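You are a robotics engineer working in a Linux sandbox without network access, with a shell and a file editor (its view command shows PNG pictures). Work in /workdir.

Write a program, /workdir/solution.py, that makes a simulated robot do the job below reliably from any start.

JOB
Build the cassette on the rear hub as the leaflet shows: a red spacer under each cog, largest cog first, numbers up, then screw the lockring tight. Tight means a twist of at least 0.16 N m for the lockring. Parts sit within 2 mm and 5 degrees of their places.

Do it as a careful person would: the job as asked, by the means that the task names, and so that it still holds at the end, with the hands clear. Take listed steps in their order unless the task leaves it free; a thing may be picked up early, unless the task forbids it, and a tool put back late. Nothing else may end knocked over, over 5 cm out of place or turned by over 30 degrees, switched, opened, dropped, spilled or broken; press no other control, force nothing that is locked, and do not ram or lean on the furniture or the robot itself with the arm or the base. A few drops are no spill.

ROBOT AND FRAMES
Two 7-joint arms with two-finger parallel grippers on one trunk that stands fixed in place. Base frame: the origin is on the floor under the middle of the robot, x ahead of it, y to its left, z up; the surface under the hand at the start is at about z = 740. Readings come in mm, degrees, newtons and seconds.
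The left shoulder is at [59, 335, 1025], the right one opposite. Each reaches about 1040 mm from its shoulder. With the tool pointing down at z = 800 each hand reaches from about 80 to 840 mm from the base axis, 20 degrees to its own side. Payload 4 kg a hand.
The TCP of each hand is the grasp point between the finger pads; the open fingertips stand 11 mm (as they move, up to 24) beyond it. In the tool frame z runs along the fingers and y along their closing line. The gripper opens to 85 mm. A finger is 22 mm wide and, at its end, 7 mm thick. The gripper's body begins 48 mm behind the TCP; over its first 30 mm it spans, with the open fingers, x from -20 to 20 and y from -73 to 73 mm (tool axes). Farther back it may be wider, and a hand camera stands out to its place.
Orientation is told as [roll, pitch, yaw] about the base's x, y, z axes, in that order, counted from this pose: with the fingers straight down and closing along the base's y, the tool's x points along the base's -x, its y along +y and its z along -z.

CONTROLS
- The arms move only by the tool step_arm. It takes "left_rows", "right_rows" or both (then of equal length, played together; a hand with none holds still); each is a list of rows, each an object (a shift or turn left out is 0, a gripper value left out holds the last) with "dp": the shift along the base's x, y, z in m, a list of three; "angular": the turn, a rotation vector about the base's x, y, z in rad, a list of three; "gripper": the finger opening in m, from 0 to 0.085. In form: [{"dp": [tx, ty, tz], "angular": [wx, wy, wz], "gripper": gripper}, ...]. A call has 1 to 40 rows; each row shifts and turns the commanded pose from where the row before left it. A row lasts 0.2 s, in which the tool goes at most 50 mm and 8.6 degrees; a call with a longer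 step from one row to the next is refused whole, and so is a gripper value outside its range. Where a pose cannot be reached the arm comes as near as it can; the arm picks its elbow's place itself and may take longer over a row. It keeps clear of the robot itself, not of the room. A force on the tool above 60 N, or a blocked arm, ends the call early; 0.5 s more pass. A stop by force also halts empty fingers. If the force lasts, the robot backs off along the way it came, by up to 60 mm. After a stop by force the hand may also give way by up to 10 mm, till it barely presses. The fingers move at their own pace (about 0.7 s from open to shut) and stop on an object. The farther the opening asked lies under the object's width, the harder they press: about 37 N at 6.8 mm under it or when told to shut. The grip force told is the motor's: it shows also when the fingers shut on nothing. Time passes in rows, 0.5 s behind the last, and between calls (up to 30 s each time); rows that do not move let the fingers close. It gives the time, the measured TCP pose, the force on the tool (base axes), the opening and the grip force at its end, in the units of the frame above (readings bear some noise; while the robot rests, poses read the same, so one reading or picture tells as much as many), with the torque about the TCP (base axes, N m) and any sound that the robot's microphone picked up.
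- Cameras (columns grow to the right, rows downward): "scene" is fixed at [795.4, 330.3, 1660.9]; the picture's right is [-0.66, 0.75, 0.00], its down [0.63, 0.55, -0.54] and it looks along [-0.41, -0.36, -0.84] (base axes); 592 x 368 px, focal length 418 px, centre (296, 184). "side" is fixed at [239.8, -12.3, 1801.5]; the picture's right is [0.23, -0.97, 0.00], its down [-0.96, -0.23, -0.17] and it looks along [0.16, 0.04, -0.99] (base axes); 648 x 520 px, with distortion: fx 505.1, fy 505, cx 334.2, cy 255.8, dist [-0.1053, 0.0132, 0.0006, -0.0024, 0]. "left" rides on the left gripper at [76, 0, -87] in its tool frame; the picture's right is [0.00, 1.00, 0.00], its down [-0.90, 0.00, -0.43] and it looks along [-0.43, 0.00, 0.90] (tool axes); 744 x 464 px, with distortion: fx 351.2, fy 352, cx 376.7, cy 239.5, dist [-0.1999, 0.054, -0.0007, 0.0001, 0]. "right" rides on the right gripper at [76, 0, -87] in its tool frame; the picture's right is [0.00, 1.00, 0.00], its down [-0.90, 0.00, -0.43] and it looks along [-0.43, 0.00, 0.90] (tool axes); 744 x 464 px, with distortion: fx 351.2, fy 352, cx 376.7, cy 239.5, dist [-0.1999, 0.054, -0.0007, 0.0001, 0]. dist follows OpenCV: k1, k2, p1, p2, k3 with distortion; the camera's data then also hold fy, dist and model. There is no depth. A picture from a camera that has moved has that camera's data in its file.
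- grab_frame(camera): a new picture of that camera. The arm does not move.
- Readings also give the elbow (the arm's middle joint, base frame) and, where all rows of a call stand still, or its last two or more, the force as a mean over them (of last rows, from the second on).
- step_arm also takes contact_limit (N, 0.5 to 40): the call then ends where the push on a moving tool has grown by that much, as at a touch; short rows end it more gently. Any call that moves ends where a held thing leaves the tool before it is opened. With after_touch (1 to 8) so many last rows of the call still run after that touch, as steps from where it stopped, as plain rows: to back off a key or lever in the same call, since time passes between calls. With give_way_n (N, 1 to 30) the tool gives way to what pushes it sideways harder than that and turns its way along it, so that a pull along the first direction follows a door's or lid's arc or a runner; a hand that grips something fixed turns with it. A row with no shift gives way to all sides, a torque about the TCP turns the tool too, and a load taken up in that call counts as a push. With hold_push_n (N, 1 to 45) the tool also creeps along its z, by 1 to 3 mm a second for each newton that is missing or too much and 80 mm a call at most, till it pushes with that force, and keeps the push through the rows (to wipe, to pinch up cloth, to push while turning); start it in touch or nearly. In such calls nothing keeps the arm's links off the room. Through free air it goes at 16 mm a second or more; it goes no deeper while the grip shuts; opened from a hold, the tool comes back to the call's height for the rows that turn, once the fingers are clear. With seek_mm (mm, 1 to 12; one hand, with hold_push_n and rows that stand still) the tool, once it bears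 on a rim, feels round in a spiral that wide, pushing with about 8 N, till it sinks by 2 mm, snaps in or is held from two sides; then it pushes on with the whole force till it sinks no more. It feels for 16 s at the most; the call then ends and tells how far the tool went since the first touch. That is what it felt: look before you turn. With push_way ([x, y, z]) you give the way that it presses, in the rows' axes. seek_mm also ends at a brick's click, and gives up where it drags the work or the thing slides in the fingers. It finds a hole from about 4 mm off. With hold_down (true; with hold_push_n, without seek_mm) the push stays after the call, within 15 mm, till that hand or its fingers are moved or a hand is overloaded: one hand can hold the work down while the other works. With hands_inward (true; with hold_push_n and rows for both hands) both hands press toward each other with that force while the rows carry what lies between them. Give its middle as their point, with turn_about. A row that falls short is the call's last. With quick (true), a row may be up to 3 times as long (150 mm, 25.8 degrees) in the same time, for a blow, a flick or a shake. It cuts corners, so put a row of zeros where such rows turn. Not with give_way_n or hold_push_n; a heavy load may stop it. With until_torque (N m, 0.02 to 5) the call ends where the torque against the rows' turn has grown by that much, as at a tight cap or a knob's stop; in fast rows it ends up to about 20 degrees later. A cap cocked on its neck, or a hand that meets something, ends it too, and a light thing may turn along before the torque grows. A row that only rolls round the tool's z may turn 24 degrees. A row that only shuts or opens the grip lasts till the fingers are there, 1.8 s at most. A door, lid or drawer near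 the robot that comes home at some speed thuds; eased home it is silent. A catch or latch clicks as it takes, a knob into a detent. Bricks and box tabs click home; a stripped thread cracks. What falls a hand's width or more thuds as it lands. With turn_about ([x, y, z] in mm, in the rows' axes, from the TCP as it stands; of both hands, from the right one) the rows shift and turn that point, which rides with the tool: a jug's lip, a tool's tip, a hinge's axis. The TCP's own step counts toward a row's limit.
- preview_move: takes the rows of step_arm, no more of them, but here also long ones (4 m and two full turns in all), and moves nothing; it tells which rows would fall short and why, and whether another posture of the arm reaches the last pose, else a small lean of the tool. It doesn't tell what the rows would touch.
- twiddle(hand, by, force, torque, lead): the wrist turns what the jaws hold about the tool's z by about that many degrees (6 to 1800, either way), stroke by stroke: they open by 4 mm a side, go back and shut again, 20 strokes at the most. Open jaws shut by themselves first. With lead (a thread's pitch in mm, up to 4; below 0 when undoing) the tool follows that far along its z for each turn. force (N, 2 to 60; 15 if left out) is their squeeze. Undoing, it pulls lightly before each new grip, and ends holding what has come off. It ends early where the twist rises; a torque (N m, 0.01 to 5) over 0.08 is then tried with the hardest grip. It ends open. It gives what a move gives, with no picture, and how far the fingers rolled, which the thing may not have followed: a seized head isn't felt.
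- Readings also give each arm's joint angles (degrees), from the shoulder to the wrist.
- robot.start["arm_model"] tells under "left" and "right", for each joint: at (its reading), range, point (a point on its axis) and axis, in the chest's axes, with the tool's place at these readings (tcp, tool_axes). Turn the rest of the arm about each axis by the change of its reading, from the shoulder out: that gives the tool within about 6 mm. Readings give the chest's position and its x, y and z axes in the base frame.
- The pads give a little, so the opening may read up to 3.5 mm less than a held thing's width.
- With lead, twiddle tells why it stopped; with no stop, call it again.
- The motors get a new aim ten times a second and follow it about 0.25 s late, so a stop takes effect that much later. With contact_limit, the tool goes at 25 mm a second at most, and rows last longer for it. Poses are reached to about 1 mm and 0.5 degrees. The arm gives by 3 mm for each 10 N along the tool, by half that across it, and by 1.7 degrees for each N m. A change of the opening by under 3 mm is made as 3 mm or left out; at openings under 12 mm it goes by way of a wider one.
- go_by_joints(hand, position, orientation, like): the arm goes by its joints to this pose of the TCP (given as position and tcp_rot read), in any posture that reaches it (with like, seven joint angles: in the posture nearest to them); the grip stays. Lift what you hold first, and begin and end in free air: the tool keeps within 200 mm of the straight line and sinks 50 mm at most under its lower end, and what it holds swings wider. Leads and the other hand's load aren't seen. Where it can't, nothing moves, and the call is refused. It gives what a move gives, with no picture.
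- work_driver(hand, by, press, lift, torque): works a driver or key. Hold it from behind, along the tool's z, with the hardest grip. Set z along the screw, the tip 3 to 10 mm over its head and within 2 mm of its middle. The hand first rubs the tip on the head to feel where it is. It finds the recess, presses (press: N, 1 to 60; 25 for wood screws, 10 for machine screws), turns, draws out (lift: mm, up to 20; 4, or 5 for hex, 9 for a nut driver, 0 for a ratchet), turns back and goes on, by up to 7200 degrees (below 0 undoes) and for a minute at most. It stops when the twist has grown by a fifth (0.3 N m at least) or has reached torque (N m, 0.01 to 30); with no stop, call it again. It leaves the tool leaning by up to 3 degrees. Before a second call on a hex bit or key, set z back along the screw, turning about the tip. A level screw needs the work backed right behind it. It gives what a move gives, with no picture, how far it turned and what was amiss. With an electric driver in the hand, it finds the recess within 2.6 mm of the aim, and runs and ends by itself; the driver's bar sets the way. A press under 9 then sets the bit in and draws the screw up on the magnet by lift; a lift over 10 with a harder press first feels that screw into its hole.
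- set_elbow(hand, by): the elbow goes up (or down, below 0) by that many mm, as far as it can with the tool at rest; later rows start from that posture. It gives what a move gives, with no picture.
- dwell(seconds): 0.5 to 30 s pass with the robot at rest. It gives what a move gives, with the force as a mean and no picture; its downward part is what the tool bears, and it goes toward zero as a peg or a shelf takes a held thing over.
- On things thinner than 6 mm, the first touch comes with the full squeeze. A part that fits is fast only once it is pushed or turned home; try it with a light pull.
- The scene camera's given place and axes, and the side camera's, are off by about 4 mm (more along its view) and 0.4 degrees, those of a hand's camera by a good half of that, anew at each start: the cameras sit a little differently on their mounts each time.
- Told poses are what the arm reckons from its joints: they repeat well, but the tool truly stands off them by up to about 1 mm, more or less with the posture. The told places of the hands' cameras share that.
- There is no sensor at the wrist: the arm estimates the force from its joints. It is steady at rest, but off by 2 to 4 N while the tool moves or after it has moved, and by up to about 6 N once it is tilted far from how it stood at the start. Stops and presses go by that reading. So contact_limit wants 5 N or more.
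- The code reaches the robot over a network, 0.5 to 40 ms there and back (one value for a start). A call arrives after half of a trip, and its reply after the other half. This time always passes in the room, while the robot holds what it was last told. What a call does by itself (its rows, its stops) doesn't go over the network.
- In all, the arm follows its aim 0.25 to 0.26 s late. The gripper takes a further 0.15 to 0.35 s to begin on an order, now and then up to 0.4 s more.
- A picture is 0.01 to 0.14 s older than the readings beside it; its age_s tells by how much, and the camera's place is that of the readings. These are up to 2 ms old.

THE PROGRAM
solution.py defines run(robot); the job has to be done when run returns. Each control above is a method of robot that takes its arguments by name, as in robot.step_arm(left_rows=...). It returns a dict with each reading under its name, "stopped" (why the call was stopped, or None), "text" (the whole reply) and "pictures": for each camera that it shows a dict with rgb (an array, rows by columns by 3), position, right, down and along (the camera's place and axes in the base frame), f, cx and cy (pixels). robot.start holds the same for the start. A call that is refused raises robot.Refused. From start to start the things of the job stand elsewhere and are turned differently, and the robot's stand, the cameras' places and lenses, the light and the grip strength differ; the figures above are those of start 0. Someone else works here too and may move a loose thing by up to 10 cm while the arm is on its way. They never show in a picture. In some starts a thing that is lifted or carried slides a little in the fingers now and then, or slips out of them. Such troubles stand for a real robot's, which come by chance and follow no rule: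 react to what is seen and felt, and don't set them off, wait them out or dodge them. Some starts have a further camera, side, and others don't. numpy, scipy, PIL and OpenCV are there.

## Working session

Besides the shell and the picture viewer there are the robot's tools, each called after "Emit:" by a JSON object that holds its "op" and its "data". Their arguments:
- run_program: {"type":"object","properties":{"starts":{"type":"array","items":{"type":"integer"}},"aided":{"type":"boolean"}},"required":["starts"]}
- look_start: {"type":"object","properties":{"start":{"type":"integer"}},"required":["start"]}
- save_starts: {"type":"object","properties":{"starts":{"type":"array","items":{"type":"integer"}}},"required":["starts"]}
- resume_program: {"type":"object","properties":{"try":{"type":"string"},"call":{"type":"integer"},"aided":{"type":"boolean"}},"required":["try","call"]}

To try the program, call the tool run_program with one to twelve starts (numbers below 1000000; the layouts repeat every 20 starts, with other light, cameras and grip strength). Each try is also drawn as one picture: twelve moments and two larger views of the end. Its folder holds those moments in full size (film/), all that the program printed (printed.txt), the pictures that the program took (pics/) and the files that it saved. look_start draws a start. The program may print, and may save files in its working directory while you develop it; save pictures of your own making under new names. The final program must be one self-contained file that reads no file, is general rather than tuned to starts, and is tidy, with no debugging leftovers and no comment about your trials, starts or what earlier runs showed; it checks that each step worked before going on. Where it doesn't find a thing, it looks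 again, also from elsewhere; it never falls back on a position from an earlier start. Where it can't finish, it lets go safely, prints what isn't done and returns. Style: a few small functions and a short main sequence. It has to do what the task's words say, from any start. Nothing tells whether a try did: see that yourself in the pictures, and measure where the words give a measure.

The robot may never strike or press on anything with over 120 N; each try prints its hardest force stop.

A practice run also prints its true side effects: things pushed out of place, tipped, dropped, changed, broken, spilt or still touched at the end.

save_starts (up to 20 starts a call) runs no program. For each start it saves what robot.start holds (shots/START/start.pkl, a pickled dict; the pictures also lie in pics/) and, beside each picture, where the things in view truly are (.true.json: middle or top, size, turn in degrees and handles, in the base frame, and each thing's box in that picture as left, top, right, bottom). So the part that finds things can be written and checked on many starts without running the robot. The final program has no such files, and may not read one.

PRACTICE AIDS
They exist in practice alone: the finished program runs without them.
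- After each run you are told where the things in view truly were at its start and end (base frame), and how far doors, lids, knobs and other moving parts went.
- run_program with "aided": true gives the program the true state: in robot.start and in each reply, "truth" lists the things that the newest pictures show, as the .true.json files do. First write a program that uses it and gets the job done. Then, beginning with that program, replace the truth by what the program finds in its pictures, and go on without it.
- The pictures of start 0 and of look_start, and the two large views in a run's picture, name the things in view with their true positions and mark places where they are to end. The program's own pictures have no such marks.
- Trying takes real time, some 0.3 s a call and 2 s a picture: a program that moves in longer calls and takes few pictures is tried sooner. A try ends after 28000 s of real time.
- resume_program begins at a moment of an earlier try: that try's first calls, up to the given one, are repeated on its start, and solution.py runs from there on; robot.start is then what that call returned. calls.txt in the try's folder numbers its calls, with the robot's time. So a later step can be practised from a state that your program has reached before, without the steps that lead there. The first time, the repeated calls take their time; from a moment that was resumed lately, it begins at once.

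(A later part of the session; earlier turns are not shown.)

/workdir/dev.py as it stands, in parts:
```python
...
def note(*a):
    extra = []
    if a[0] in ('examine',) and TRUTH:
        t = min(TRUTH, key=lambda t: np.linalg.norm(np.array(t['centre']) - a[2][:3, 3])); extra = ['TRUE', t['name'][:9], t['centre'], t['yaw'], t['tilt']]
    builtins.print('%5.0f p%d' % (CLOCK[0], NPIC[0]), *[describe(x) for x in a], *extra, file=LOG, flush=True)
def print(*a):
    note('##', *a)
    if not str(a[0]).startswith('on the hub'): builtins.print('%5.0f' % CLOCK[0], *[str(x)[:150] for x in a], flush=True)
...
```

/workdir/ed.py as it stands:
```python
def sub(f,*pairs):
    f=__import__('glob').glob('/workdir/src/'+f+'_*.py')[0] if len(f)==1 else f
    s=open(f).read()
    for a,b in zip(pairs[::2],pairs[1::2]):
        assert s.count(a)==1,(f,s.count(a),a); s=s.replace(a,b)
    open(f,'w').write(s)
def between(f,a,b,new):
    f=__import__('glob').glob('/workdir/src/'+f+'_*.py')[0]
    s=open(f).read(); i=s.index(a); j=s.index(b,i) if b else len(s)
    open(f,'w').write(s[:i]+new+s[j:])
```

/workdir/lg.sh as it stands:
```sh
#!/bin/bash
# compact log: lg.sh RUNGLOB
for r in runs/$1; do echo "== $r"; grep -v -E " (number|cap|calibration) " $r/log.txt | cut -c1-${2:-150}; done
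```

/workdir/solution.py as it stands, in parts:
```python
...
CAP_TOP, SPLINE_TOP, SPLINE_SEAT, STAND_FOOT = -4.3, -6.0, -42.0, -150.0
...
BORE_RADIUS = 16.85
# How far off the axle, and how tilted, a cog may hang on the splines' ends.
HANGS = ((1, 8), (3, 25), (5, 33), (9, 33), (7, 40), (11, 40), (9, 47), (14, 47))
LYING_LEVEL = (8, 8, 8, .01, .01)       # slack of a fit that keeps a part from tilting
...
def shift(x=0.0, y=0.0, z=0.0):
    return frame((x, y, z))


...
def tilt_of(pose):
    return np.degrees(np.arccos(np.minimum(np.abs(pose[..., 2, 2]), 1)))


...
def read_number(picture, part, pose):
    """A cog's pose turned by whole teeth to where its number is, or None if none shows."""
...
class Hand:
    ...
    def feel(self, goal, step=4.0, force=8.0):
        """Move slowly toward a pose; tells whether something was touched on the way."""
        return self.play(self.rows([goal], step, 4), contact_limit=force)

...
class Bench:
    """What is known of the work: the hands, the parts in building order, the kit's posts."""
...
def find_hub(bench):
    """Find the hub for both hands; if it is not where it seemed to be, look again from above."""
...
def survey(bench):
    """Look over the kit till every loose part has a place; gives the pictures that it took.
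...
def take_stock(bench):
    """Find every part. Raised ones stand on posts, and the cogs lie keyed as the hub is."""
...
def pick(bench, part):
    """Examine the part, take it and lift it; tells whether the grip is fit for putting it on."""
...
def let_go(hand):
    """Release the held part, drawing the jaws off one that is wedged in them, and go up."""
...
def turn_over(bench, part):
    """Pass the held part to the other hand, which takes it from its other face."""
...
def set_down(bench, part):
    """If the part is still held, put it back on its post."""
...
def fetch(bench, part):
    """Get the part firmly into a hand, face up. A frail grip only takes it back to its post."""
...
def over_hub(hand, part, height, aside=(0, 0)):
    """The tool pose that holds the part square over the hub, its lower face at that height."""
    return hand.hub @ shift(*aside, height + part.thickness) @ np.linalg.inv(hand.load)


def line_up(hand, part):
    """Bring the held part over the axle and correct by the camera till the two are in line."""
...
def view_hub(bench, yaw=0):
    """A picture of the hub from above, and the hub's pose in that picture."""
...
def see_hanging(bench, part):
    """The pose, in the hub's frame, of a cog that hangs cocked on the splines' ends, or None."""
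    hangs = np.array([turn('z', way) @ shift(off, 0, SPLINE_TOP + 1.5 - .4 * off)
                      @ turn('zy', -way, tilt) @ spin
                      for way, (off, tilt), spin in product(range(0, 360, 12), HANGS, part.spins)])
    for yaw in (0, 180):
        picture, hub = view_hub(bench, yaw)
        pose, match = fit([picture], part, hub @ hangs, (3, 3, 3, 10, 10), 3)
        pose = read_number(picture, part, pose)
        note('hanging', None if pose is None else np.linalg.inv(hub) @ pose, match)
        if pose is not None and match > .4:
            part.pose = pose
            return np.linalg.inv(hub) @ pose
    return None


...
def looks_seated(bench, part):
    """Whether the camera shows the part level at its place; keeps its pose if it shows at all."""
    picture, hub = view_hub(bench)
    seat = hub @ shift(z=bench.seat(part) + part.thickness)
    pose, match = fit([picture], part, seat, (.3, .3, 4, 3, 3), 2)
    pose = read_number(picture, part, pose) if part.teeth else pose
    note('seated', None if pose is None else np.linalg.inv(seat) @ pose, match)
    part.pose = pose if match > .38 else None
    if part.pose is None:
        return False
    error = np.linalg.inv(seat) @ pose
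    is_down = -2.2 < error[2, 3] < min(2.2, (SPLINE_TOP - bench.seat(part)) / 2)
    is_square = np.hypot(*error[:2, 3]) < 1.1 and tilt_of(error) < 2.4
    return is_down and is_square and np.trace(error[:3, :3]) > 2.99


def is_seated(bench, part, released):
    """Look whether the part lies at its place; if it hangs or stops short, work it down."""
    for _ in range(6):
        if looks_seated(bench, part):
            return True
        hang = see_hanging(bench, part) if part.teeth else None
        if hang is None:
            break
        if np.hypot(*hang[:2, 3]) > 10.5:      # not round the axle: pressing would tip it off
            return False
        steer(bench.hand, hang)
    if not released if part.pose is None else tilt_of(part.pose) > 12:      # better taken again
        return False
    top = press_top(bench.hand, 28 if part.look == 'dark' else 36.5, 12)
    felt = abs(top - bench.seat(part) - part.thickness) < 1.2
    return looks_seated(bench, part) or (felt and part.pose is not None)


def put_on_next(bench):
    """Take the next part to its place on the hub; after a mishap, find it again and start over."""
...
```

View /workdir/v/a.png

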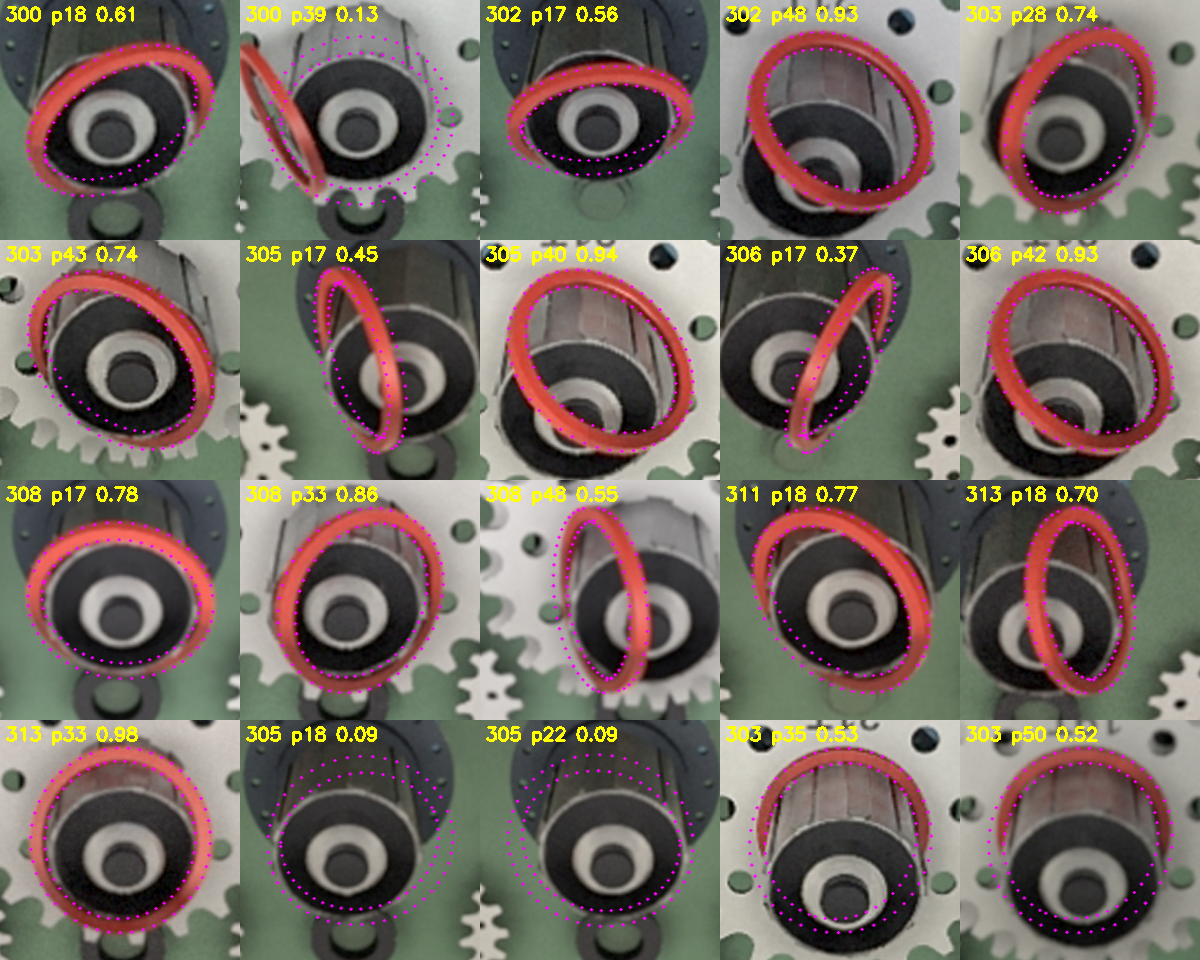

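```bash
cd /workdir && cat > e.py <<'E'
from ed import *
sub('a','''# How far off the axle, and how tilted, a cog may hang on the splines' ends.
HANGS = ((1, 8), (3, 25), (5, 33), (9, 33), (7, 40), (11, 40), (9, 47), (14, 47))''',
'''# How far off the axle, and how tilted, a part may hang on the splines' ends.
HANGS = ((1, 8), (3, 25), (5, 33), (9, 33), (7, 40), (11, 40), (9, 47), (14, 47), (14, 60))''')
sub('g','''    """The pose, in the hub's frame, of a cog that hangs cocked on the splines' ends, or None."""''',
'''    """The pose, in the hub's frame, of a part that hangs cocked on the splines' ends, or None."""''',
'''    for yaw in (0, 180):
        picture, hub = view_hub(bench, yaw)''','''    for yaw in (0, 180) if part.teeth else (0, 120, 240):
        picture, hub = view_hub(bench, yaw)''',
'''        pose = read_number(picture, part, pose)
        note('hanging', None if pose is None else np.linalg.inv(hub) @ pose, match)
        if pose is not None and match > .4:''','''        pose = read_number(picture, part, pose) if part.teeth else pose
        note('hanging', None if pose is None else np.linalg.inv(hub) @ pose, match)
        if pose is not None and match > (.4 if part.teeth else .7):''',
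'''        hang = see_hanging(bench, part) if part.teeth else None
        if hang is None:
            break
''','''        hang = None if part.look == 'dark' else see_hanging(bench, part)
        if hang is None or not part.teeth:
            break
''',
'''    if not released if part.pose is None else tilt_of(part.pose) > 12:      # better taken again
        return False
''','''    is_cocked = part.pose is not None and tilt_of(part.pose) > 12
    if is_cocked or (part.pose is None and not released):      # better found and taken again
        return False
''')
E
python e.py
cat > xflip.py <<'E'
import random
_slide_on = slide_on; DONE = set()
def slide_on(bench, part):
    if part.look != 'red' or part.name in DONE: return _slide_on(bench, part)
    DONE.add(part.name); rnd = random.Random(str(bench.robot.start['left_position']) + part.name); a = rnd.uniform(0, 6.28); r = rnd.uniform(1.2, 4.5)
    bench.hand.feel(over_hub(bench.hand, part, SPLINE_TOP + 5, (r * np.cos(a), r * np.sin(a))), 2, 6); print(part.name, 'LEFT %.1f off' % r)
def _run(robot):
    bench = Bench(robot); find_hub(bench); take_stock(bench)
    try:
        for _ in range(3): put_on_next(bench)
    except Trouble as t: print('Stopped', t); return
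    try:
        part = bench.loose.pop(); bench.loose.insert(0, part)
        pick(bench, part); turn_over(bench, part); hand = bench.hand
        rnd = random.Random(str(bench.robot.start['left_position'])); spot = bench.hub[:3, 3] + [rnd.uniform(-10, 20), hand.sign * rnd.uniform(95, 115), STAND_FOOT + 9]
        part.home = shift(*spot); set_down(bench, part); part.pose = None; print('FLIPPED')
        for _ in range(3):
            survey(bench)
            try: fetch(bench, part); line_up(bench.hand, part); slide_on(bench, part); let_go(bench.hand); print('seated', is_seated(bench, part, True)); return
            except Trouble as t: print(t); set_down(bench, part); part.pose = None
    except Trouble as t: print('Stopped', t)
E
cat build.sh; ./build.sh "dev.py xflip.py"; tail -40 solution.py | head -30
```

```text
#!/bin/bash
# usage: build.sh [dev tail]
cd /workdir; cat src/[a-z]_*.py $1 > solution.py; python -c "import ast;ast.parse(open('solution.py').read())"; wc -l solution.py
1316 solution.py
    note('##', *a)
    if not str(a[0]).startswith('on the hub'): builtins.print('%5.0f' % CLOCK[0], *[str(x)[:150] for x in a], flush=True)
class Spy:
    def __init__(s, r): s.r = r; s.start = r.start; s.Refused = r.Refused
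    def __getattr__(s, n):
        def f(**k):
            t0 = time.time(); o = getattr(s.r, n)(**k); SPENT[n] = SPENT.get(n, 0) + time.time() - t0
            if n == 'grab_frame': NPIC[0] += 1
            if 'clock' in o: CLOCK[0] = o['clock']
            if 'left_joint angles' in o and n != 'grab_frame':
                builtins.print('%5.0f %s' % (CLOCK[0], n[:5]), *['%s %s J %s E %s' % (h[0], np.round(o[h + '_position']).astype(int).tolist(), np.round(o[h + '_joint angles']).astype(int).tolist(), np.round(o[h + '_elbow']).astype(int).tolist()) for h in ('left', 'right')], (o['stopped'] or '')[:90], file=JOINTS, flush=True)
            if o.get('truth'):
                t = o['truth']; TRUTH[:] = t.get('things', t) if isinstance(t, dict) else t
            if n == 'preview_move' and 'fall short' in o['text']: note('preview', o['text'][:200].replace('\n', ' '))
            return o
        return f
_run = run
def run(robot):
    _run(Spy(robot)); builtins.print('sim %.0f s, real %.0f s, %d pictures' % (CLOCK[0], time.time() - T0, NPIC[0]), {k: round(v) for k, v in SPENT.items()})
import random
_slide_on = slide_on; DONE = set()
def slide_on(bench, part):
    if part.look != 'red' or part.name in DONE: return _slide_on(bench, part)
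    DONE.add(part.name); rnd = random.Random(str(bench.robot.start['left_position']) + part.name); a = rnd.uniform(0, 6.28); r = rnd.uniform(1.2, 4.5)
    bench.hand.feel(over_hub(bench.hand, part, SPLINE_TOP + 5, (r * np.cos(a), r * np.sin(a))), 2, 6); print(part.name, 'LEFT %.1f off' % r)
def _run(robot):
    bench = Bench(robot); find_hub(bench); take_stock(bench)
    try:
        for _ in range(3): put_on_next(bench)
    except Trouble as t: print('Stopped', t); return
```

Emit:
{"op": "run_program", "data": {"starts": [300,302,303,305,306,308,311,313], "aided": true}}

```text
start 300: the program ran to its end; ended at 513 s after 290 calls; force stops 0; side effects: none; picture: runs/079_start300/film.png
truly, at the start (base frame, mm): cassette spacer middle [374.0, 207.0, 755.0], turned -90.0 degrees; twenty-one-tooth cog middle [570.0, 186.0, 761.0], turned -90.0 degrees; cassette spacer middle [374.0, 138.0, 755.0], turned -90.0 degrees; nineteen-tooth cog middle [635.0, 90.0, 761.0], turned -90.0 degrees; cassette spacer middle [374.0, 69.0, 755.0], turned -90.0 degrees; seventeen-tooth cog middle [635.0, -88.0, 761.0], turned -90.0 degrees; cassette spacer middle [374.0, 0.0, 755.0], turned -90.0 degrees; sixteen-tooth cog middle [568.0, -190.0, 761.0], turned -90.0 degrees; cassette spacer middle [374.0, -69.0, 755.0], turned -90.0 degrees; fifteen-tooth cog middle [458.0, 198.0, 761.0], turned -90.0 degrees; cassette spacer middle [374.0, -138.0, 755.0], turned -90.0 degrees; fourteen-tooth cog middle [462.0, 103.0, 761.0], turned -90.0 degrees; cassette spacer middle [374.0, -207.0, 755.0], turned -90.0 degrees; thirteen-tooth cog middle [462.0, -103.0, 761.0], turned -90.0 degrees; cassette spacer middle [442.0, 0.0, 755.0], turned -90.0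 degrees; twelve-tooth cog middle [458.0, -198.0, 761.0], turned -90.0 degrees
truly, at the end (base frame, mm): cassette spacer middle [374.0, 207.0, 755.0], turned -90.0 degrees; twenty-one-tooth cog middle [525.0, 0.0, 856.0], turned -92.0 degrees; cassette spacer middle [374.0, 138.0, 755.0], turned -90.0 degrees; nineteen-tooth cog middle [635.0, 90.0, 761.0], turned -90.0 degrees; cassette spacer middle [374.0, 69.0, 755.0], turned -90.0 degrees; seventeen-tooth cog middle [635.0, -88.0, 761.0], turned -90.0 degrees; cassette spacer middle [374.0, 0.0, 755.0], turned -90.0 degrees; sixteen-tooth cog middle [568.0, -190.0, 761.0], turned -90.0 degrees; cassette spacer middle [374.0, -69.0, 755.0], turned -90.0 degrees; fifteen-tooth cog middle [458.0, 198.0, 761.0], turned -90.0 degrees; cassette spacer middle [374.0, -138.0, 755.0], turned -90.0 degrees; fourteen-tooth cog middle [462.0, 103.0, 761.0], turned -90.0 degrees; cassette spacer middle [521.0, -18.0, 877.0], turned -11.0 degrees; thirteen-tooth cog middle [462.0, -103.0, 761.0], turned -90.0 degrees; cassette spacer middle [525.0, 0.0, 853.0], turned -90.0 degrees; twelve-tooth cog middle [458.0, -198.0, 761.0], turned -90.0 degrees
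  109 spacer 1 LEFT 2.4 off
  212 spacer 2 LEFT 3.5 off
  307 spacer 2: it is not where it was seen
  398 spacer 2: it is not where it was seen
  513 Stopped not found: spacer 2
sim 513 s, real 623 s, 77 pictures {'step_arm': 456, 'grab_frame': 108, 'go_by_joints': 22, 'preview_move': 3}

start 302: the program ran to its end; ended at 443 s after 262 calls; force stops 0; side effects: none; picture: runs/079_start302/film.png
truly, at the start (base frame, mm): cassette spacer middle [474.0, 257.0, 755.0], turned -90.0 degrees; twenty-one-tooth cog middle [670.0, 236.0, 761.0], turned -90.0 degrees; cassette spacer middle [474.0, 188.0, 755.0], turned -90.0 degrees; nineteen-tooth cog middle [735.0, 140.0, 761.0], turned -90.0 degrees; cassette spacer middle [474.0, 119.0, 755.0], turned -90.0 degrees; seventeen-tooth cog middle [735.0, -38.0, 761.0], turned -90.0 degrees; cassette spacer middle [474.0, 50.0, 755.0], turned -90.0 degrees; sixteen-tooth cog middle [668.0, -140.0, 761.0], turned -90.0 degrees; cassette spacer middle [474.0, -19.0, 755.0], turned -90.0 degrees; fifteen-tooth cog middle [558.0, 248.0, 761.0], turned -90.0 degrees; cassette spacer middle [474.0, -88.0, 755.0], turned -90.0 degrees; fourteen-tooth cog middle [562.0, 153.0, 761.0], turned -90.0 degrees; cassette spacer middle [474.0, -157.0, 755.0], turned -90.0 degrees; thirteen-tooth cog middle [562.0, -53.0, 761.0], turned -90.0 degrees; cassette spacer middle [541.0, 51.0, 755.0], turned -91.0 degrees; twelve-tooth cog middle [558.0, -148.0, 761.0], turned -90.0 degrees
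truly, at the end (base frame, mm): cassette spacer middle [474.0, 257.0, 755.0], turned -90.0 degrees; twenty-one-tooth cog middle [625.0, 50.0, 856.0], turned -89.0 degrees; cassette spacer middle [474.0, 188.0, 755.0], turned -90.0 degrees; nineteen-tooth cog middle [735.0, 140.0, 761.0], turned -90.0 degrees; cassette spacer middle [474.0, 119.0, 755.0], turned -90.0 degrees; seventeen-tooth cog middle [735.0, -38.0, 761.0], turned -90.0 degrees; cassette spacer middle [474.0, 50.0, 755.0], turned -90.0 degrees; sixteen-tooth cog middle [668.0, -140.0, 761.0], turned -90.0 degrees; cassette spacer middle [474.0, -19.0, 755.0], turned -90.0 degrees; fifteen-tooth cog middle [558.0, 248.0, 761.0], turned -90.0 degrees; cassette spacer middle [474.0, -88.0, 755.0], turned -90.0 degrees; fourteen-tooth cog middle [562.0, 153.0, 761.0], turned -90.0 degrees; cassette spacer middle [625.0, 50.0, 858.0], turned -112.0 degrees; thirteen-tooth cog middle [562.0, -53.0, 761.0], turned -90.0 degrees; cassette spacer middle [625.0, 50.0, 853.0], turned -95.0 degrees; twelve-tooth cog middle [558.0, -148.0, 761.0], turned -90.0 degrees
   96 spacer 1 LEFT 3.2 off
  218 spacer 2 LEFT 4.1 off
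  349 FLIPPED
  443 seated True
sim 443 s, real 620 s, 48 pictures {'step_arm': 499, 'go_by_joints': 18, 'grab_frame': 67, 'preview_move': 12}

start 303: the program ran to its end; ended at 261 s after 177 calls; force stops 0; side effects: none; picture: runs/079_start303/film.png
truly, at the start (base frame, mm): cassette spacer middle [324.0, 157.0, 755.0], turned -90.0 degrees; twenty-one-tooth cog middle [520.0, 136.0, 761.0], turned -90.0 degrees; cassette spacer middle [324.0, 88.0, 755.0], turned -90.0 degrees; nineteen-tooth cog middle [585.0, 40.0, 761.0], turned -90.0 degrees; cassette spacer middle [324.0, 19.0, 755.0], turned -90.0 degrees; seventeen-tooth cog middle [585.0, -138.0, 761.0], turned -90.0 degrees; cassette spacer middle [324.0, -50.0, 755.0], turned -90.0 degrees; sixteen-tooth cog middle [518.0, -240.0, 761.0], turned -90.0 degrees; cassette spacer middle [324.0, -119.0, 755.0], turned -90.0 degrees; fifteen-tooth cog middle [408.0, 148.0, 761.0], turned -90.0 degrees; cassette spacer middle [324.0, -188.0, 755.0], turned -90.0 degrees; fourteen-tooth cog middle [412.0, 53.0, 761.0], turned -90.0 degrees; cassette spacer middle [324.0, -257.0, 755.0], turned -90.0 degrees; thirteen-tooth cog middle [412.0, -153.0, 761.0], turned -90.0 degrees; cassette spacer middle [392.0, -50.0, 755.0], turned -90.0 degrees; twelve-tooth cog middle [408.0, -248.0, 761.0], turned -89.0 degrees
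truly, at the end (base frame, mm): cassette spacer middle [324.0, 157.0, 755.0], turned -90.0 degrees; twenty-one-tooth cog middle [475.0, -50.0, 856.0], turned -90.0 degrees; cassette spacer middle [324.0, 88.0, 755.0], turned -90.0 degrees; nineteen-tooth cog middle [585.0, 40.0, 761.0], turned -90.0 degrees; cassette spacer middle [324.0, 19.0, 755.0], turned -90.0 degrees; seventeen-tooth cog middle [585.0, -138.0, 761.0], turned -90.0 degrees; cassette spacer middle [324.0, -50.0, 755.0], turned -90.0 degrees; sixteen-tooth cog middle [518.0, -240.0, 761.0], turned -90.0 degrees; cassette spacer middle [324.0, -119.0, 755.0], turned -90.0 degrees; fifteen-tooth cog middle [408.0, 148.0, 761.0], turned -90.0 degrees; cassette spacer middle [324.0, -188.0, 755.0], turned -90.0 degrees; fourteen-tooth cog middle [412.0, 53.0, 761.0], turned -90.0 degrees; cassette spacer middle [475.0, -50.0, 858.0], turned -86.0 degrees; thirteen-tooth cog middle [412.0, -153.0, 761.0], turned -90.0 degrees; cassette spacer middle [475.0, -50.0, 853.0], turned -93.0 degrees; twelve-tooth cog middle [408.0, -248.0, 761.0], turned -89.0 degrees
  112 spacer 1 LEFT 1.4 off
  200 spacer 2 LEFT 3.9 off
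  261 Stopped it is not where it was seen
sim 261 s, real 354 s, 40 pictures {'step_arm': 264, 'go_by_joints': 8, 'grab_frame': 58, 'preview_move': 3}

start 305: the program ran to its end; ended at 426 s after 257 calls; force stops 0; side effects: none; picture: runs/079_start305/film.png
truly, at the start (base frame, mm): cassette spacer middle [424.0, 257.0, 755.0], turned -90.0 degrees; twenty-one-tooth cog middle [620.0, 236.0, 761.0], turned -90.0 degrees; cassette spacer middle [424.0, 188.0, 755.0], turned -90.0 degrees; nineteen-tooth cog middle [685.0, 140.0, 761.0], turned -90.0 degrees; cassette spacer middle [424.0, 119.0, 755.0], turned -90.0 degrees; seventeen-tooth cog middle [685.0, -38.0, 761.0], turned -90.0 degrees; cassette spacer middle [424.0, 50.0, 755.0], turned -90.0 degrees; sixteen-tooth cog middle [618.0, -140.0, 761.0], turned -90.0 degrees; cassette spacer middle [424.0, -19.0, 755.0], turned -90.0 degrees; fifteen-tooth cog middle [508.0, 248.0, 761.0], turned -90.0 degrees; cassette spacer middle [424.0, -88.0, 755.0], turned -90.0 degrees; fourteen-tooth cog middle [512.0, 153.0, 761.0], turned -90.0 degrees; cassette spacer middle [424.0, -157.0, 755.0], turned -90.0 degrees; thirteen-tooth cog middle [512.0, -53.0, 761.0], turned -90.0 degrees; cassette spacer middle [492.0, 50.0, 755.0], turned -90.0 degrees; twelve-tooth cog middle [508.0, -148.0, 761.0], turned -90.0 degrees
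truly, at the end (base frame, mm): cassette spacer middle [424.0, 257.0, 755.0], turned -90.0 degrees; twenty-one-tooth cog middle [575.0, 51.0, 856.0], turned -90.0 degrees; cassette spacer middle [424.0, 188.0, 755.0], turned -90.0 degrees; nineteen-tooth cog middle [685.0, 140.0, 761.0], turned -90.0 degrees; cassette spacer middle [424.0, 119.0, 755.0], turned -90.0 degrees; seventeen-tooth cog middle [685.0, -38.0, 761.0], turned -90.0 degrees; cassette spacer middle [424.0, 50.0, 755.0], turned -90.0 degrees; sixteen-tooth cog middle [618.0, -140.0, 761.0], turned -90.0 degrees; cassette spacer middle [424.0, -19.0, 755.0], turned -90.0 degrees; fifteen-tooth cog middle [508.0, 248.0, 761.0], turned -90.0 degrees; cassette spacer middle [424.0, -88.0, 755.0], turned -90.0 degrees; fourteen-tooth cog middle [512.0, 153.0, 761.0], turned -90.0 degrees; cassette spacer middle [575.0, 50.0, 861.0], turned -103.0 degrees; thirteen-tooth cog middle [512.0, -53.0, 761.0], turned -90.0 degrees; cassette spacer middle [575.0, 50.0, 853.0], turned -113.0 degrees; twelve-tooth cog middle [508.0, -148.0, 761.0], turned -90.0 degrees
   95 spacer 1 LEFT 4.3 off
  216 spacer 2 LEFT 3.7 off
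  329 FLIPPED
  426 seated True
sim 426 s, real 557 s, 48 pictures {'step_arm': 444, 'grab_frame': 69, 'go_by_joints': 16, 'preview_move': 11}

start 306: the program ran to its end; ended at 542 s after 324 calls; force stops 0; side effects: none; picture: runs/079_start306/film.png
truly, at the start (base frame, mm): cassette spacer middle [274.0, 257.0, 755.0], turned -90.0 degrees; twenty-one-tooth cog middle [470.0, 236.0, 761.0], turned -90.0 degrees; cassette spacer middle [274.0, 188.0, 755.0], turned -90.0 degrees; nineteen-tooth cog middle [535.0, 140.0, 761.0], turned -90.0 degrees; cassette spacer middle [274.0, 119.0, 755.0], turned -90.0 degrees; seventeen-tooth cog middle [535.0, -38.0, 761.0], turned -90.0 degrees; cassette spacer middle [274.0, 50.0, 755.0], turned -90.0 degrees; sixteen-tooth cog middle [468.0, -140.0, 761.0], turned -90.0 degrees; cassette spacer middle [274.0, -19.0, 755.0], turned -90.0 degrees; fifteen-tooth cog middle [358.0, 248.0, 761.0], turned -90.0 degrees; cassette spacer middle [274.0, -88.0, 755.0], turned -90.0 degrees; fourteen-tooth cog middle [362.0, 153.0, 761.0], turned -90.0 degrees; cassette spacer middle [274.0, -157.0, 755.0], turned -90.0 degrees; thirteen-tooth cog middle [362.0, -53.0, 761.0], turned -90.0 degrees; cassette spacer middle [342.0, 50.0, 755.0], turned -90.0 degrees; twelve-tooth cog middle [358.0, -148.0, 761.0], turned -90.0 degrees
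truly, at the end (base frame, mm): cassette spacer middle [274.0, 257.0, 755.0], turned -90.0 degrees; twenty-one-tooth cog middle [425.0, 50.0, 856.0], turned -89.0 degrees; cassette spacer middle [274.0, 188.0, 755.0], turned -90.0 degrees; nineteen-tooth cog middle [535.0, 140.0, 761.0], turned -90.0 degrees; cassette spacer middle [274.0, 119.0, 755.0], turned -90.0 degrees; seventeen-tooth cog middle [535.0, -38.0, 761.0], turned -90.0 degrees; cassette spacer middle [274.0, 50.0, 755.0], turned -90.0 degrees; sixteen-tooth cog middle [468.0, -140.0, 761.0], turned -90.0 degrees; cassette spacer middle [274.0, -19.0, 755.0], turned -90.0 degrees; fifteen-tooth cog middle [358.0, 248.0, 761.0], turned -90.0 degrees; cassette spacer middle [274.0, -88.0, 755.0], turned -90.0 degrees; fourteen-tooth cog middle [362.0, 153.0, 761.0], turned -90.0 degrees; cassette spacer middle [425.0, 50.0, 858.0], turned -97.0 degrees; thirteen-tooth cog middle [362.0, -53.0, 761.0], turned -90.0 degrees; cassette spacer middle [425.0, 50.0, 853.0], turned -51.0 degrees; twelve-tooth cog middle [358.0, -148.0, 761.0], turned -90.0 degrees
  118 spacer 1 LEFT 3.9 off
  192 spacer 1: it is not where it was seen
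  320 spacer 2 LEFT 3.2 off
  454 FLIPPED
  542 seated True
sim 542 s, real 697 s, 69 pictures {'step_arm': 550, 'go_by_joints': 19, 'grab_frame': 100, 'preview_move': 4}

start 308: the program ran to its end; ended at 416 s after 259 calls; force stops 0; side effects: none; picture: runs/079_start308/film.png
truly, at the start (base frame, mm): cassette spacer middle [324.0, 257.0, 755.0], turned -90.0 degrees; twenty-one-tooth cog middle [520.0, 236.0, 761.0], turned -90.0 degrees; cassette spacer middle [324.0, 188.0, 755.0], turned -90.0 degrees; nineteen-tooth cog middle [585.0, 140.0, 761.0], turned -90.0 degrees; cassette spacer middle [324.0, 119.0, 755.0], turned -90.0 degrees; seventeen-tooth cog middle [585.0, -38.0, 761.0], turned -90.0 degrees; cassette spacer middle [324.0, 50.0, 755.0], turned -90.0 degrees; sixteen-tooth cog middle [518.0, -140.0, 761.0], turned -90.0 degrees; cassette spacer middle [324.0, -19.0, 755.0], turned -90.0 degrees; fifteen-tooth cog middle [408.0, 248.0, 761.0], turned -90.0 degrees; cassette spacer middle [324.0, -88.0, 755.0], turned -90.0 degrees; fourteen-tooth cog middle [412.0, 153.0, 761.0], turned -90.0 degrees; cassette spacer middle [324.0, -157.0, 755.0], turned -90.0 degrees; thirteen-tooth cog middle [412.0, -53.0, 761.0], turned -90.0 degrees; cassette spacer middle [392.0, 50.0, 755.0], turned -90.0 degrees; twelve-tooth cog middle [408.0, -148.0, 761.0], turned -90.0 degrees
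truly, at the end (base frame, mm): cassette spacer middle [324.0, 257.0, 755.0], turned -90.0 degrees; twenty-one-tooth cog middle [475.0, 50.0, 856.0], turned -91.0 degrees; cassette spacer middle [324.0, 188.0, 755.0], turned -90.0 degrees; nineteen-tooth cog middle [585.0, 140.0, 761.0], turned -90.0 degrees; cassette spacer middle [324.0, 119.0, 755.0], turned -90.0 degrees; seventeen-tooth cog middle [585.0, -38.0, 761.0], turned -90.0 degrees; cassette spacer middle [324.0, 50.0, 755.0], turned -90.0 degrees; sixteen-tooth cog middle [518.0, -140.0, 761.0], turned -90.0 degrees; cassette spacer middle [324.0, -19.0, 755.0], turned -90.0 degrees; fifteen-tooth cog middle [408.0, 248.0, 761.0], turned -90.0 degrees; cassette spacer middle [324.0, -88.0, 755.0], turned -90.0 degrees; fourteen-tooth cog middle [412.0, 153.0, 761.0], turned -90.0 degrees; cassette spacer middle [475.0, 50.0, 858.0], turned -96.0 degrees; thirteen-tooth cog middle [419.0, -63.0, 759.0], turned -93.0 degrees; cassette spacer middle [475.0, 50.0, 853.0], turned -93.0 degrees; twelve-tooth cog middle [408.0, -148.0, 761.0], turned -90.0 degrees
   99 spacer 1 LEFT 1.2 off
  184 spacer 2 LEFT 2.7 off
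  335 FLIPPED
  358 it slipped out of the fingers
  385 the grasp missed
  416 it slipped out of the fingers
sim 416 s, real 544 s, 51 pictures {'step_arm': 412, 'go_by_joints': 21, 'grab_frame': 73, 'preview_move': 13}

start 311: the program ran to its end; ended at 497 s after 283 calls; force stops 0; side effects: none; picture: runs/079_start311/film.png
truly, at the start (base frame, mm): cassette spacer middle [274.0, 107.0, 755.0], turned -90.0 degrees; twenty-one-tooth cog middle [470.0, 86.0, 761.0], turned -90.0 degrees; cassette spacer middle [274.0, 38.0, 755.0], turned -90.0 degrees; nineteen-tooth cog middle [535.0, -10.0, 761.0], turned -90.0 degrees; cassette spacer middle [274.0, -31.0, 755.0], turned -90.0 degrees; seventeen-tooth cog middle [535.0, -188.0, 761.0], turned -90.0 degrees; cassette spacer middle [274.0, -100.0, 755.0], turned -90.0 degrees; sixteen-tooth cog middle [468.0, -290.0, 761.0], turned -90.0 degrees; cassette spacer middle [274.0, -169.0, 755.0], turned -90.0 degrees; fifteen-tooth cog middle [358.0, 98.0, 761.0], turned -90.0 degrees; cassette spacer middle [274.0, -238.0, 755.0], turned -90.0 degrees; fourteen-tooth cog middle [362.0, 3.0, 761.0], turned -90.0 degrees; cassette spacer middle [274.0, -307.0, 755.0], turned -90.0 degrees; thirteen-tooth cog middle [362.0, -203.0, 761.0], turned -90.0 degrees; cassette spacer middle [342.0, -100.0, 755.0], turned -90.0 degrees; twelve-tooth cog middle [358.0, -298.0, 761.0], turned -90.0 degrees
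truly, at the end (base frame, mm): cassette spacer middle [274.0, 107.0, 755.0], turned -90.0 degrees; twenty-one-tooth cog middle [425.0, -100.0, 856.0], turned -90.0 degrees; cassette spacer middle [274.0, 38.0, 755.0], turned -90.0 degrees; nineteen-tooth cog middle [535.0, -10.0, 761.0], turned -90.0 degrees; cassette spacer middle [274.0, -31.0, 755.0], turned -90.0 degrees; seventeen-tooth cog middle [535.0, -188.0, 761.0], turned -90.0 degrees; cassette spacer middle [274.0, -100.0, 755.0], turned -90.0 degrees; sixteen-tooth cog middle [468.0, -290.0, 761.0], turned -90.0 degrees; cassette spacer middle [274.0, -169.0, 755.0], turned -90.0 degrees; fifteen-tooth cog middle [358.0, 98.0, 761.0], turned -90.0 degrees; cassette spacer middle [274.0, -238.0, 755.0], turned -90.0 degrees; fourteen-tooth cog middle [362.0, 3.0, 761.0], turned -90.0 degrees; cassette spacer middle [425.0, -100.0, 858.0], turned -101.0 degrees; thirteen-tooth cog middle [362.0, -203.0, 761.0], turned -90.0 degrees; cassette spacer middle [425.0, -100.0, 853.0], turned -107.0 degrees; twelve-tooth cog middle [358.0, -298.0, 761.0], turned -90.0 degrees
  118 spacer 1 LEFT 2.4 off
  238 spacer 2 LEFT 3.5 off
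  413 FLIPPED
  497 seated True
sim 497 s, real 625 s, 56 pictures {'step_arm': 505, 'go_by_joints': 14, 'grab_frame': 79, 'preview_move': 5}

start 313: the program ran to its end; ended at 1122 s after 612 calls; force stops 0; side effects: none; picture: runs/079_start313/film.png
truly, at the start (base frame, mm): cassette spacer middle [474.0, 107.0, 755.0], turned -90.0 degrees; twenty-one-tooth cog middle [670.0, 86.0, 761.0], turned -90.0 degrees; cassette spacer middle [474.0, 38.0, 755.0], turned -90.0 degrees; nineteen-tooth cog middle [735.0, -10.0, 761.0], turned -90.0 degrees; cassette spacer middle [474.0, -31.0, 755.0], turned -90.0 degrees; seventeen-tooth cog middle [735.0, -188.0, 761.0], turned -90.0 degrees; cassette spacer middle [474.0, -100.0, 755.0], turned -90.0 degrees; sixteen-tooth cog middle [668.0, -290.0, 761.0], turned -90.0 degrees; cassette spacer middle [474.0, -169.0, 755.0], turned -90.0 degrees; fifteen-tooth cog middle [558.0, 98.0, 761.0], turned -90.0 degrees; cassette spacer middle [474.0, -238.0, 755.0], turned -90.0 degrees; fourteen-tooth cog middle [562.0, 3.0, 761.0], turned -90.0 degrees; cassette spacer middle [474.0, -307.0, 755.0], turned -90.0 degrees; thirteen-tooth cog middle [562.0, -203.0, 761.0], turned -90.0 degrees; cassette spacer middle [542.0, -100.0, 755.0], turned -90.0 degrees; twelve-tooth cog middle [558.0, -298.0, 761.0], turned -90.0 degrees
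truly, at the end (base frame, mm): cassette spacer middle [625.0, -100.0, 858.0], turned -36.0 degrees; twenty-one-tooth cog middle [625.0, -100.0, 856.0], turned -89.0 degrees; cassette spacer middle [474.0, 38.0, 755.0], turned -90.0 degrees; nineteen-tooth cog middle [735.0, -10.0, 761.0], turned -90.0 degrees; cassette spacer middle [474.0, -31.0, 755.0], turned -90.0 degrees; seventeen-tooth cog middle [735.0, -188.0, 761.0], turned -90.0 degrees; cassette spacer middle [474.0, -100.0, 755.0], turned -90.0 degrees; sixteen-tooth cog middle [668.0, -290.0, 761.0], turned -90.0 degrees; cassette spacer middle [474.0, -169.0, 755.0], turned -90.0 degrees; fifteen-tooth cog middle [558.0, 98.0, 761.0], turned -90.0 degrees; cassette spacer middle [474.0, -238.0, 755.0], turned -90.0 degrees; fourteen-tooth cog middle [572.0, -7.0, 760.0], turned -82.0 degrees; cassette spacer middle [474.0, -307.0, 755.0], turned -90.0 degrees; thirteen-tooth cog middle [562.0, -204.0, 761.0], turned -92.0 degrees; cassette spacer middle [625.0, -100.0, 853.0], turned -87.0 degrees; twelve-tooth cog middle [558.0, -298.0, 761.0], turned -90.0 degrees
  122 spacer 1 LEFT 3.2 off
  181 21T cog: the grasp missed
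  227 21T cog: the grasp missed
  283 21T cog: the grasp missed
  333 21T cog: the grasp missed
  389 21T cog: the grasp missed
  439 21T cog: the grasp missed
  494 21T cog: the grasp missed
  568 21T cog: it is not where it was seen
  620 21T cog: the grasp missed
  670 21T cog: the grasp missed
  722 21T cog: the grasp missed
  859 spacer 2 LEFT 2.9 off
 1021 FLIPPED
 1048 it slipped out of the fingers
 1063 it is not where it was seen
 1122 it is not where it was seen
sim 1122 s, real 1274 s, 131 pictures {'step_arm': 949, 'go_by_joints': 31, 'grab_frame': 181, 'preview_move': 24}
```

```bash
cd /workdir && ./lg.sh 079_start313 190 | sed -n 1,60p; ./lg.sh 079_start305 170 | sed -n '/spacer 2 LEFT/,/FLIPPED/p' | head -30;  ./lg.sh 079_start303 190 | tail -4
```

```text
== runs/079_start313
   70 p13 found lockring [743.5, -98.3, 753.4]/[-0.6, -0.7, 0.0] 0.88
   94 p14 found lockring [743.5, -98.3, 753.4]/[-0.6, -0.7, 0.0] 0.88
   94 p14 stock [625.5, -99.9, 894.8]/[0.0, 0.0, 0.5] 8
  101 p14 plan right [542.5, -100.7, 766.6]/[-0.2, 0.5, -0.0] width 40.7 firm True cost 6.11
  107 p16 examine spacer 1 [542.3, -100.7, 758.4]/[-0.0, 0.0, -0.5] 0.85 [0.7583181262016296, 0.8870212435722351] TRUE cassette  [542.0, -100.0, 755.0] -90.0 0
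  107 p16 plan right [542.3, -100.7, 770.3]/[-0.0, 0.0, -0.5] width 40.7 firm True cost 4.7
  113 p16 picked [543.1, -100.2, 770.5]/[0.4, -0.1, -0.9] 41.2 [0.0, -0.9, 5.4]
  121 p17 load [0.2, 0.1, -0.3]/[-0.4, 1.1, 0.1] 0.93
  122 p17 ## spacer 1 LEFT 3.2 off
  127 p18 seated [0.1, -0.0, 1.4]/[1.6, 0.3, 0.0] 0.06
  128 p19 hanging [-1.0, 5.0, -7.9]/[-30.7, -9.4, 0.4] 0.87
  128 p19 plan right [623.0, -89.6, 896.5]/[4.9, -31.7, -83.1] width 40.7 firm True cost 6.25
  133 p21 examine spacer 1 [624.4, -95.1, 887.7]/[-31.7, -7.1, 2.0] 0.95 [0.9496689438819885, 0.9519618153572083] TRUE cassette  [624.0, -96.0, 885.0] -88.0 33
  133 p21 plan right [622.9, -88.9, 897.8]/[2.2, -32.4, -80.6] width 40.7 firm True cost 5.8
  140 p21 picked [622.3, -88.2, 898.4]/[1.9, -32.4, -80.9] 40.9 [1.8, 0.0, 1.8]
  146 p22 load [0.5, -0.5, 0.0]/[-1.5, -0.8, -0.2] 1.0
  148 p22 aim [-0.9, -0.3, -2.1]/[0.0, 0.4, 0.1]
  151 p22 depth 6.59 [-0.5, 1.4, 4.8] tips False
  154 p22 down 33.98 [0.0, 0.6, -37.4]/[-0.2, -0.2, -0.0]
  162 p23 seated [-0.3, -0.1, 0.2]/[-0.4, -1.4, 0.0] 0.44
  162 p23 ## on the hub: spacer 1
  165 p23 plan left [671.0, 106.9, 765.2]/[0.3, 9.6, 77.7] width 88.91 firm True cost 5.88
  169 p25 examine 21T cog [670.7, 85.4, 764.3]/[-0.0, 0.0, 0.4] 0.97 [0.9867186546325684, 0.9484850764274597] TRUE twenty-on [670.0, 86.0, 761.0] -90.0 0
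  169 p25 plan left [675.1, 105.4, 765.9]/[0.0, 10.0, 77.6] width 88.91 firm True cost 5.63
  180 p25 picked [671.5, 86.8, 757.9]/[-0.1, 10.1, 77.2] 85.1 [-3.0, -1.5, 0.9]
  181 p25 ## 21T cog: the grasp missed
  188 p26 seated None 0.12
  189 p27 hanging None 0.34
  196 p28 hanging None 0.32
  206 p29 found 21T cog [668.6, 104.0, 759.7]/[-21.0, -3.3, -8.1] 0.75
  206 p29 plan left [684.2, 133.5, 775.6]/[18.9, -0.2, 152.5] width 31.61 firm False cost 39.61
  215 p31 examine 21T cog [671.9, 102.1, 760.6]/[-21.3, -3.5, -8.2] 0.94 [0.9792525768280029, 0.8947604298591614] TRUE twenty-on [670.0, 102.0, 759.0] -46.0 22
  215 p31 plan left [678.7, 80.8, 788.7]/[18.7, 16.9, -138.4] width 31.61 firm False cost 31.34
  226 p31 picked [678.7, 80.4, 793.5]/[18.8, 16.4, -138.6] 41.2 [-2.6, -0.7, -0.4]
  227 p31 ## 21T cog: the grasp missed
  241 p32 seated None 0.1
  242 p33 hanging None 0.34
  249 p34 hanging None 0.33
  261 p35 found 21T cog [668.3, 104.0, 760.2]/[-20.9, -3.3, -8.1] 0.75
  261 p35 plan left [683.9, 133.4, 775.5]/[18.8, -0.3, 152.4] width 31.61 firm False cost 38.26
  270 p37 examine 21T cog [672.5, 102.1, 761.5]/[-21.8, 2.4, 7.9] 0.95 [0.9881095886230469, 0.9078552722930908] TRUE twenty-on [670.0, 102.0, 759.0] -46.0 22
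  270 p37 plan left [679.1, 81.0, 789.8]/[-19.4, -17.0, 41.9] width 31.61 firm False cost 29.72
  282 p37 picked [678.8, 79.5, 793.7]/[-19.1, -17.3, 41.6] 42.0 [-2.8, -1.2, 3.8]
  283 p37 ## 21T cog: the grasp missed
  297 p38 seated None 0.1
  298 p39 hanging None 0.33
  305 p40 hanging None 0.33
  312 p41 found 21T cog [668.1, 104.0, 760.0]/[-21.2, 3.0, 7.8] 0.75
  312 p41 plan left [648.6, 130.1, 776.3]/[-16.1, 14.3, 40.6] width 31.61 firm False cost 38.61
  319 p43 examine 21T cog [670.9, 102.3, 760.7]/[-20.9, -2.9, -8.3] 0.72 [0.6165198087692261, 0.8129271864891052] TRUE twenty-on [670.0, 102.0, 759.0] -46.0 22
  319 p43 plan left [677.9, 80.8, 788.6]/[18.0, 16.8, -138.7] width 31.61 firm False cost 33.71
  332 p43 picked [677.0, 81.3, 793.4]/[17.7, 16.6, -138.7] 42.0 [-2.9, -1.7, 1.6]
  333 p43 ## 21T cog: the grasp missed
  347 p44 seated None 0.07
  348 p45 hanging None 0.33
  355 p46 hanging None 0.33
  366 p47 found 21T cog [668.5, 103.9, 759.9]/[-20.8, -3.2, -8.1] 0.75
  366 p47 plan left [684.1, 133.4, 775.5]/[18.8, -0.3, 152.5] width 31.61 firm False cost 39.14
  376 p49 examine 21T cog [672.1, 102.1, 761.3]/[-21.3, -3.4, -8.1] 0.93 [0.9735216498374939, 0.8932857513427734] TRUE twenty-on [670.0, 102.0, 759.0] -46.0 22
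  216 p32 ## spacer 2 LEFT 3.7 off
  223 p33 seated [0.2, 0.9, 1.5]/[6.2, 5.6, 0.3] 0.38
  224 p34 hanging [-10.5, 5.7, -12.7]/[-55.2, -37.0, 37.9] 0.94
  224 p34 plan right [554.6, 62.0, 887.7]/[22.9, -60.3, -55.5] width 40.7 firm True cost 7.98
  230 p36 examine spacer 2 [563.6, 57.4, 881.7]/[-39.3, -52.5, 14.3] 0.91 [0.8231909871101379, 0.9903833866119385] TRUE cassette  [566.0, 55.0, 880.0] -115.0 63
  230 p36 plan right [554.7, 62.8, 887.3]/[24.5, -58.8, -59.6] width 40.7 firm True cost 7.92
  237 p36 picked [554.8, 62.7, 887.5]/[25.0, -58.6, -59.9] 41.2 [-1.2, 1.3, -2.0]
  247 p37 load [-0.4, 0.4, 0.3]/[-0.1, -0.2, 0.0] 1.0
  250 p37 aim [-0.4, -0.4, -1.3]/[0.3, -0.1, -0.0]
  252 p37 depth 7.86 [-1.7, 4.5, 0.2] tips False
  255 p37 down 24.06 [-0.3, 0.1, -27.4]/[-0.0, -0.2, -0.0]
  261 p38 seated [-0.2, 0.1, 0.5]/[-1.3, -1.6, 0.0] 0.58
  261 p38 ## on the hub: spacer 2
  266 p38 plan left [694.4, 50.2, 768.3]/[-2.8, 0.2, 39.1] width 39.7 firm True cost 4.55
  272 p40 examine lockring [691.0, 50.2, 758.6]/[-0.0, -0.0, -0.0] 0.9 [0.9013006687164307, 0.8939497470855713] TRUE seventeen [685.0, -38.0, 761.0] -90.0 0
  272 p40 thread 3.71 0.9 0.76
  272 p40 plan left [691.0, 50.2, 772.5]/[-0.0, 0.0, 40.0] width 39.7 firm True cost 4.36
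  279 p40 picked [691.3, 50.1, 773.2]/[0.2, 0.2, 40.0] 40.0 [-2.3, -2.0, 1.2]
  282 p40 meeting [470.0, 0.0, 1060.0]/[-90.0, 0.0, 179.9] [469.9, -32.3, 1059.9]/[91.1, -80.0, 179.0] [469.9, -18.4, 1059.8]/[-89.7, 40.0, -179.7]
  299 p40 taken [469.7, -31.7, 1059.8]/[90.5, -80.0, 179.4] [469.8, -0.3, 1059.1]/[-89.9, 0.3, 180.0] 39.6 [0.2, -1.6, 3.4]
  317 p41 load [-0.1, 0.5, -0.0]/[1.3, -0.9, 0.1] 0.78
  317 p41 plan right [587.8, -47.0, 767.2]/[0.3, 1.6, -40.1] width 39.6 firm False cost 4.92
  329 p41 ## FLIPPED
  253 p38 ## on the hub: spacer 2
  256 p38 plan left [493.5, 32.2, 772.4]/[0.1, 20.0, 80.0] width 39.7 firm True cost 12.03
  261 p40 examine lockring [493.9, 25.3, 757.8]/[0.0, 0.0, -0.5] 0.47 [0.18320536613464355, 0.7303634285926819] TRUE fourteen- [412.0, 53.0, 761.0] -90.0 0
  261 p40 ## Stopped it is not where it was seen
```

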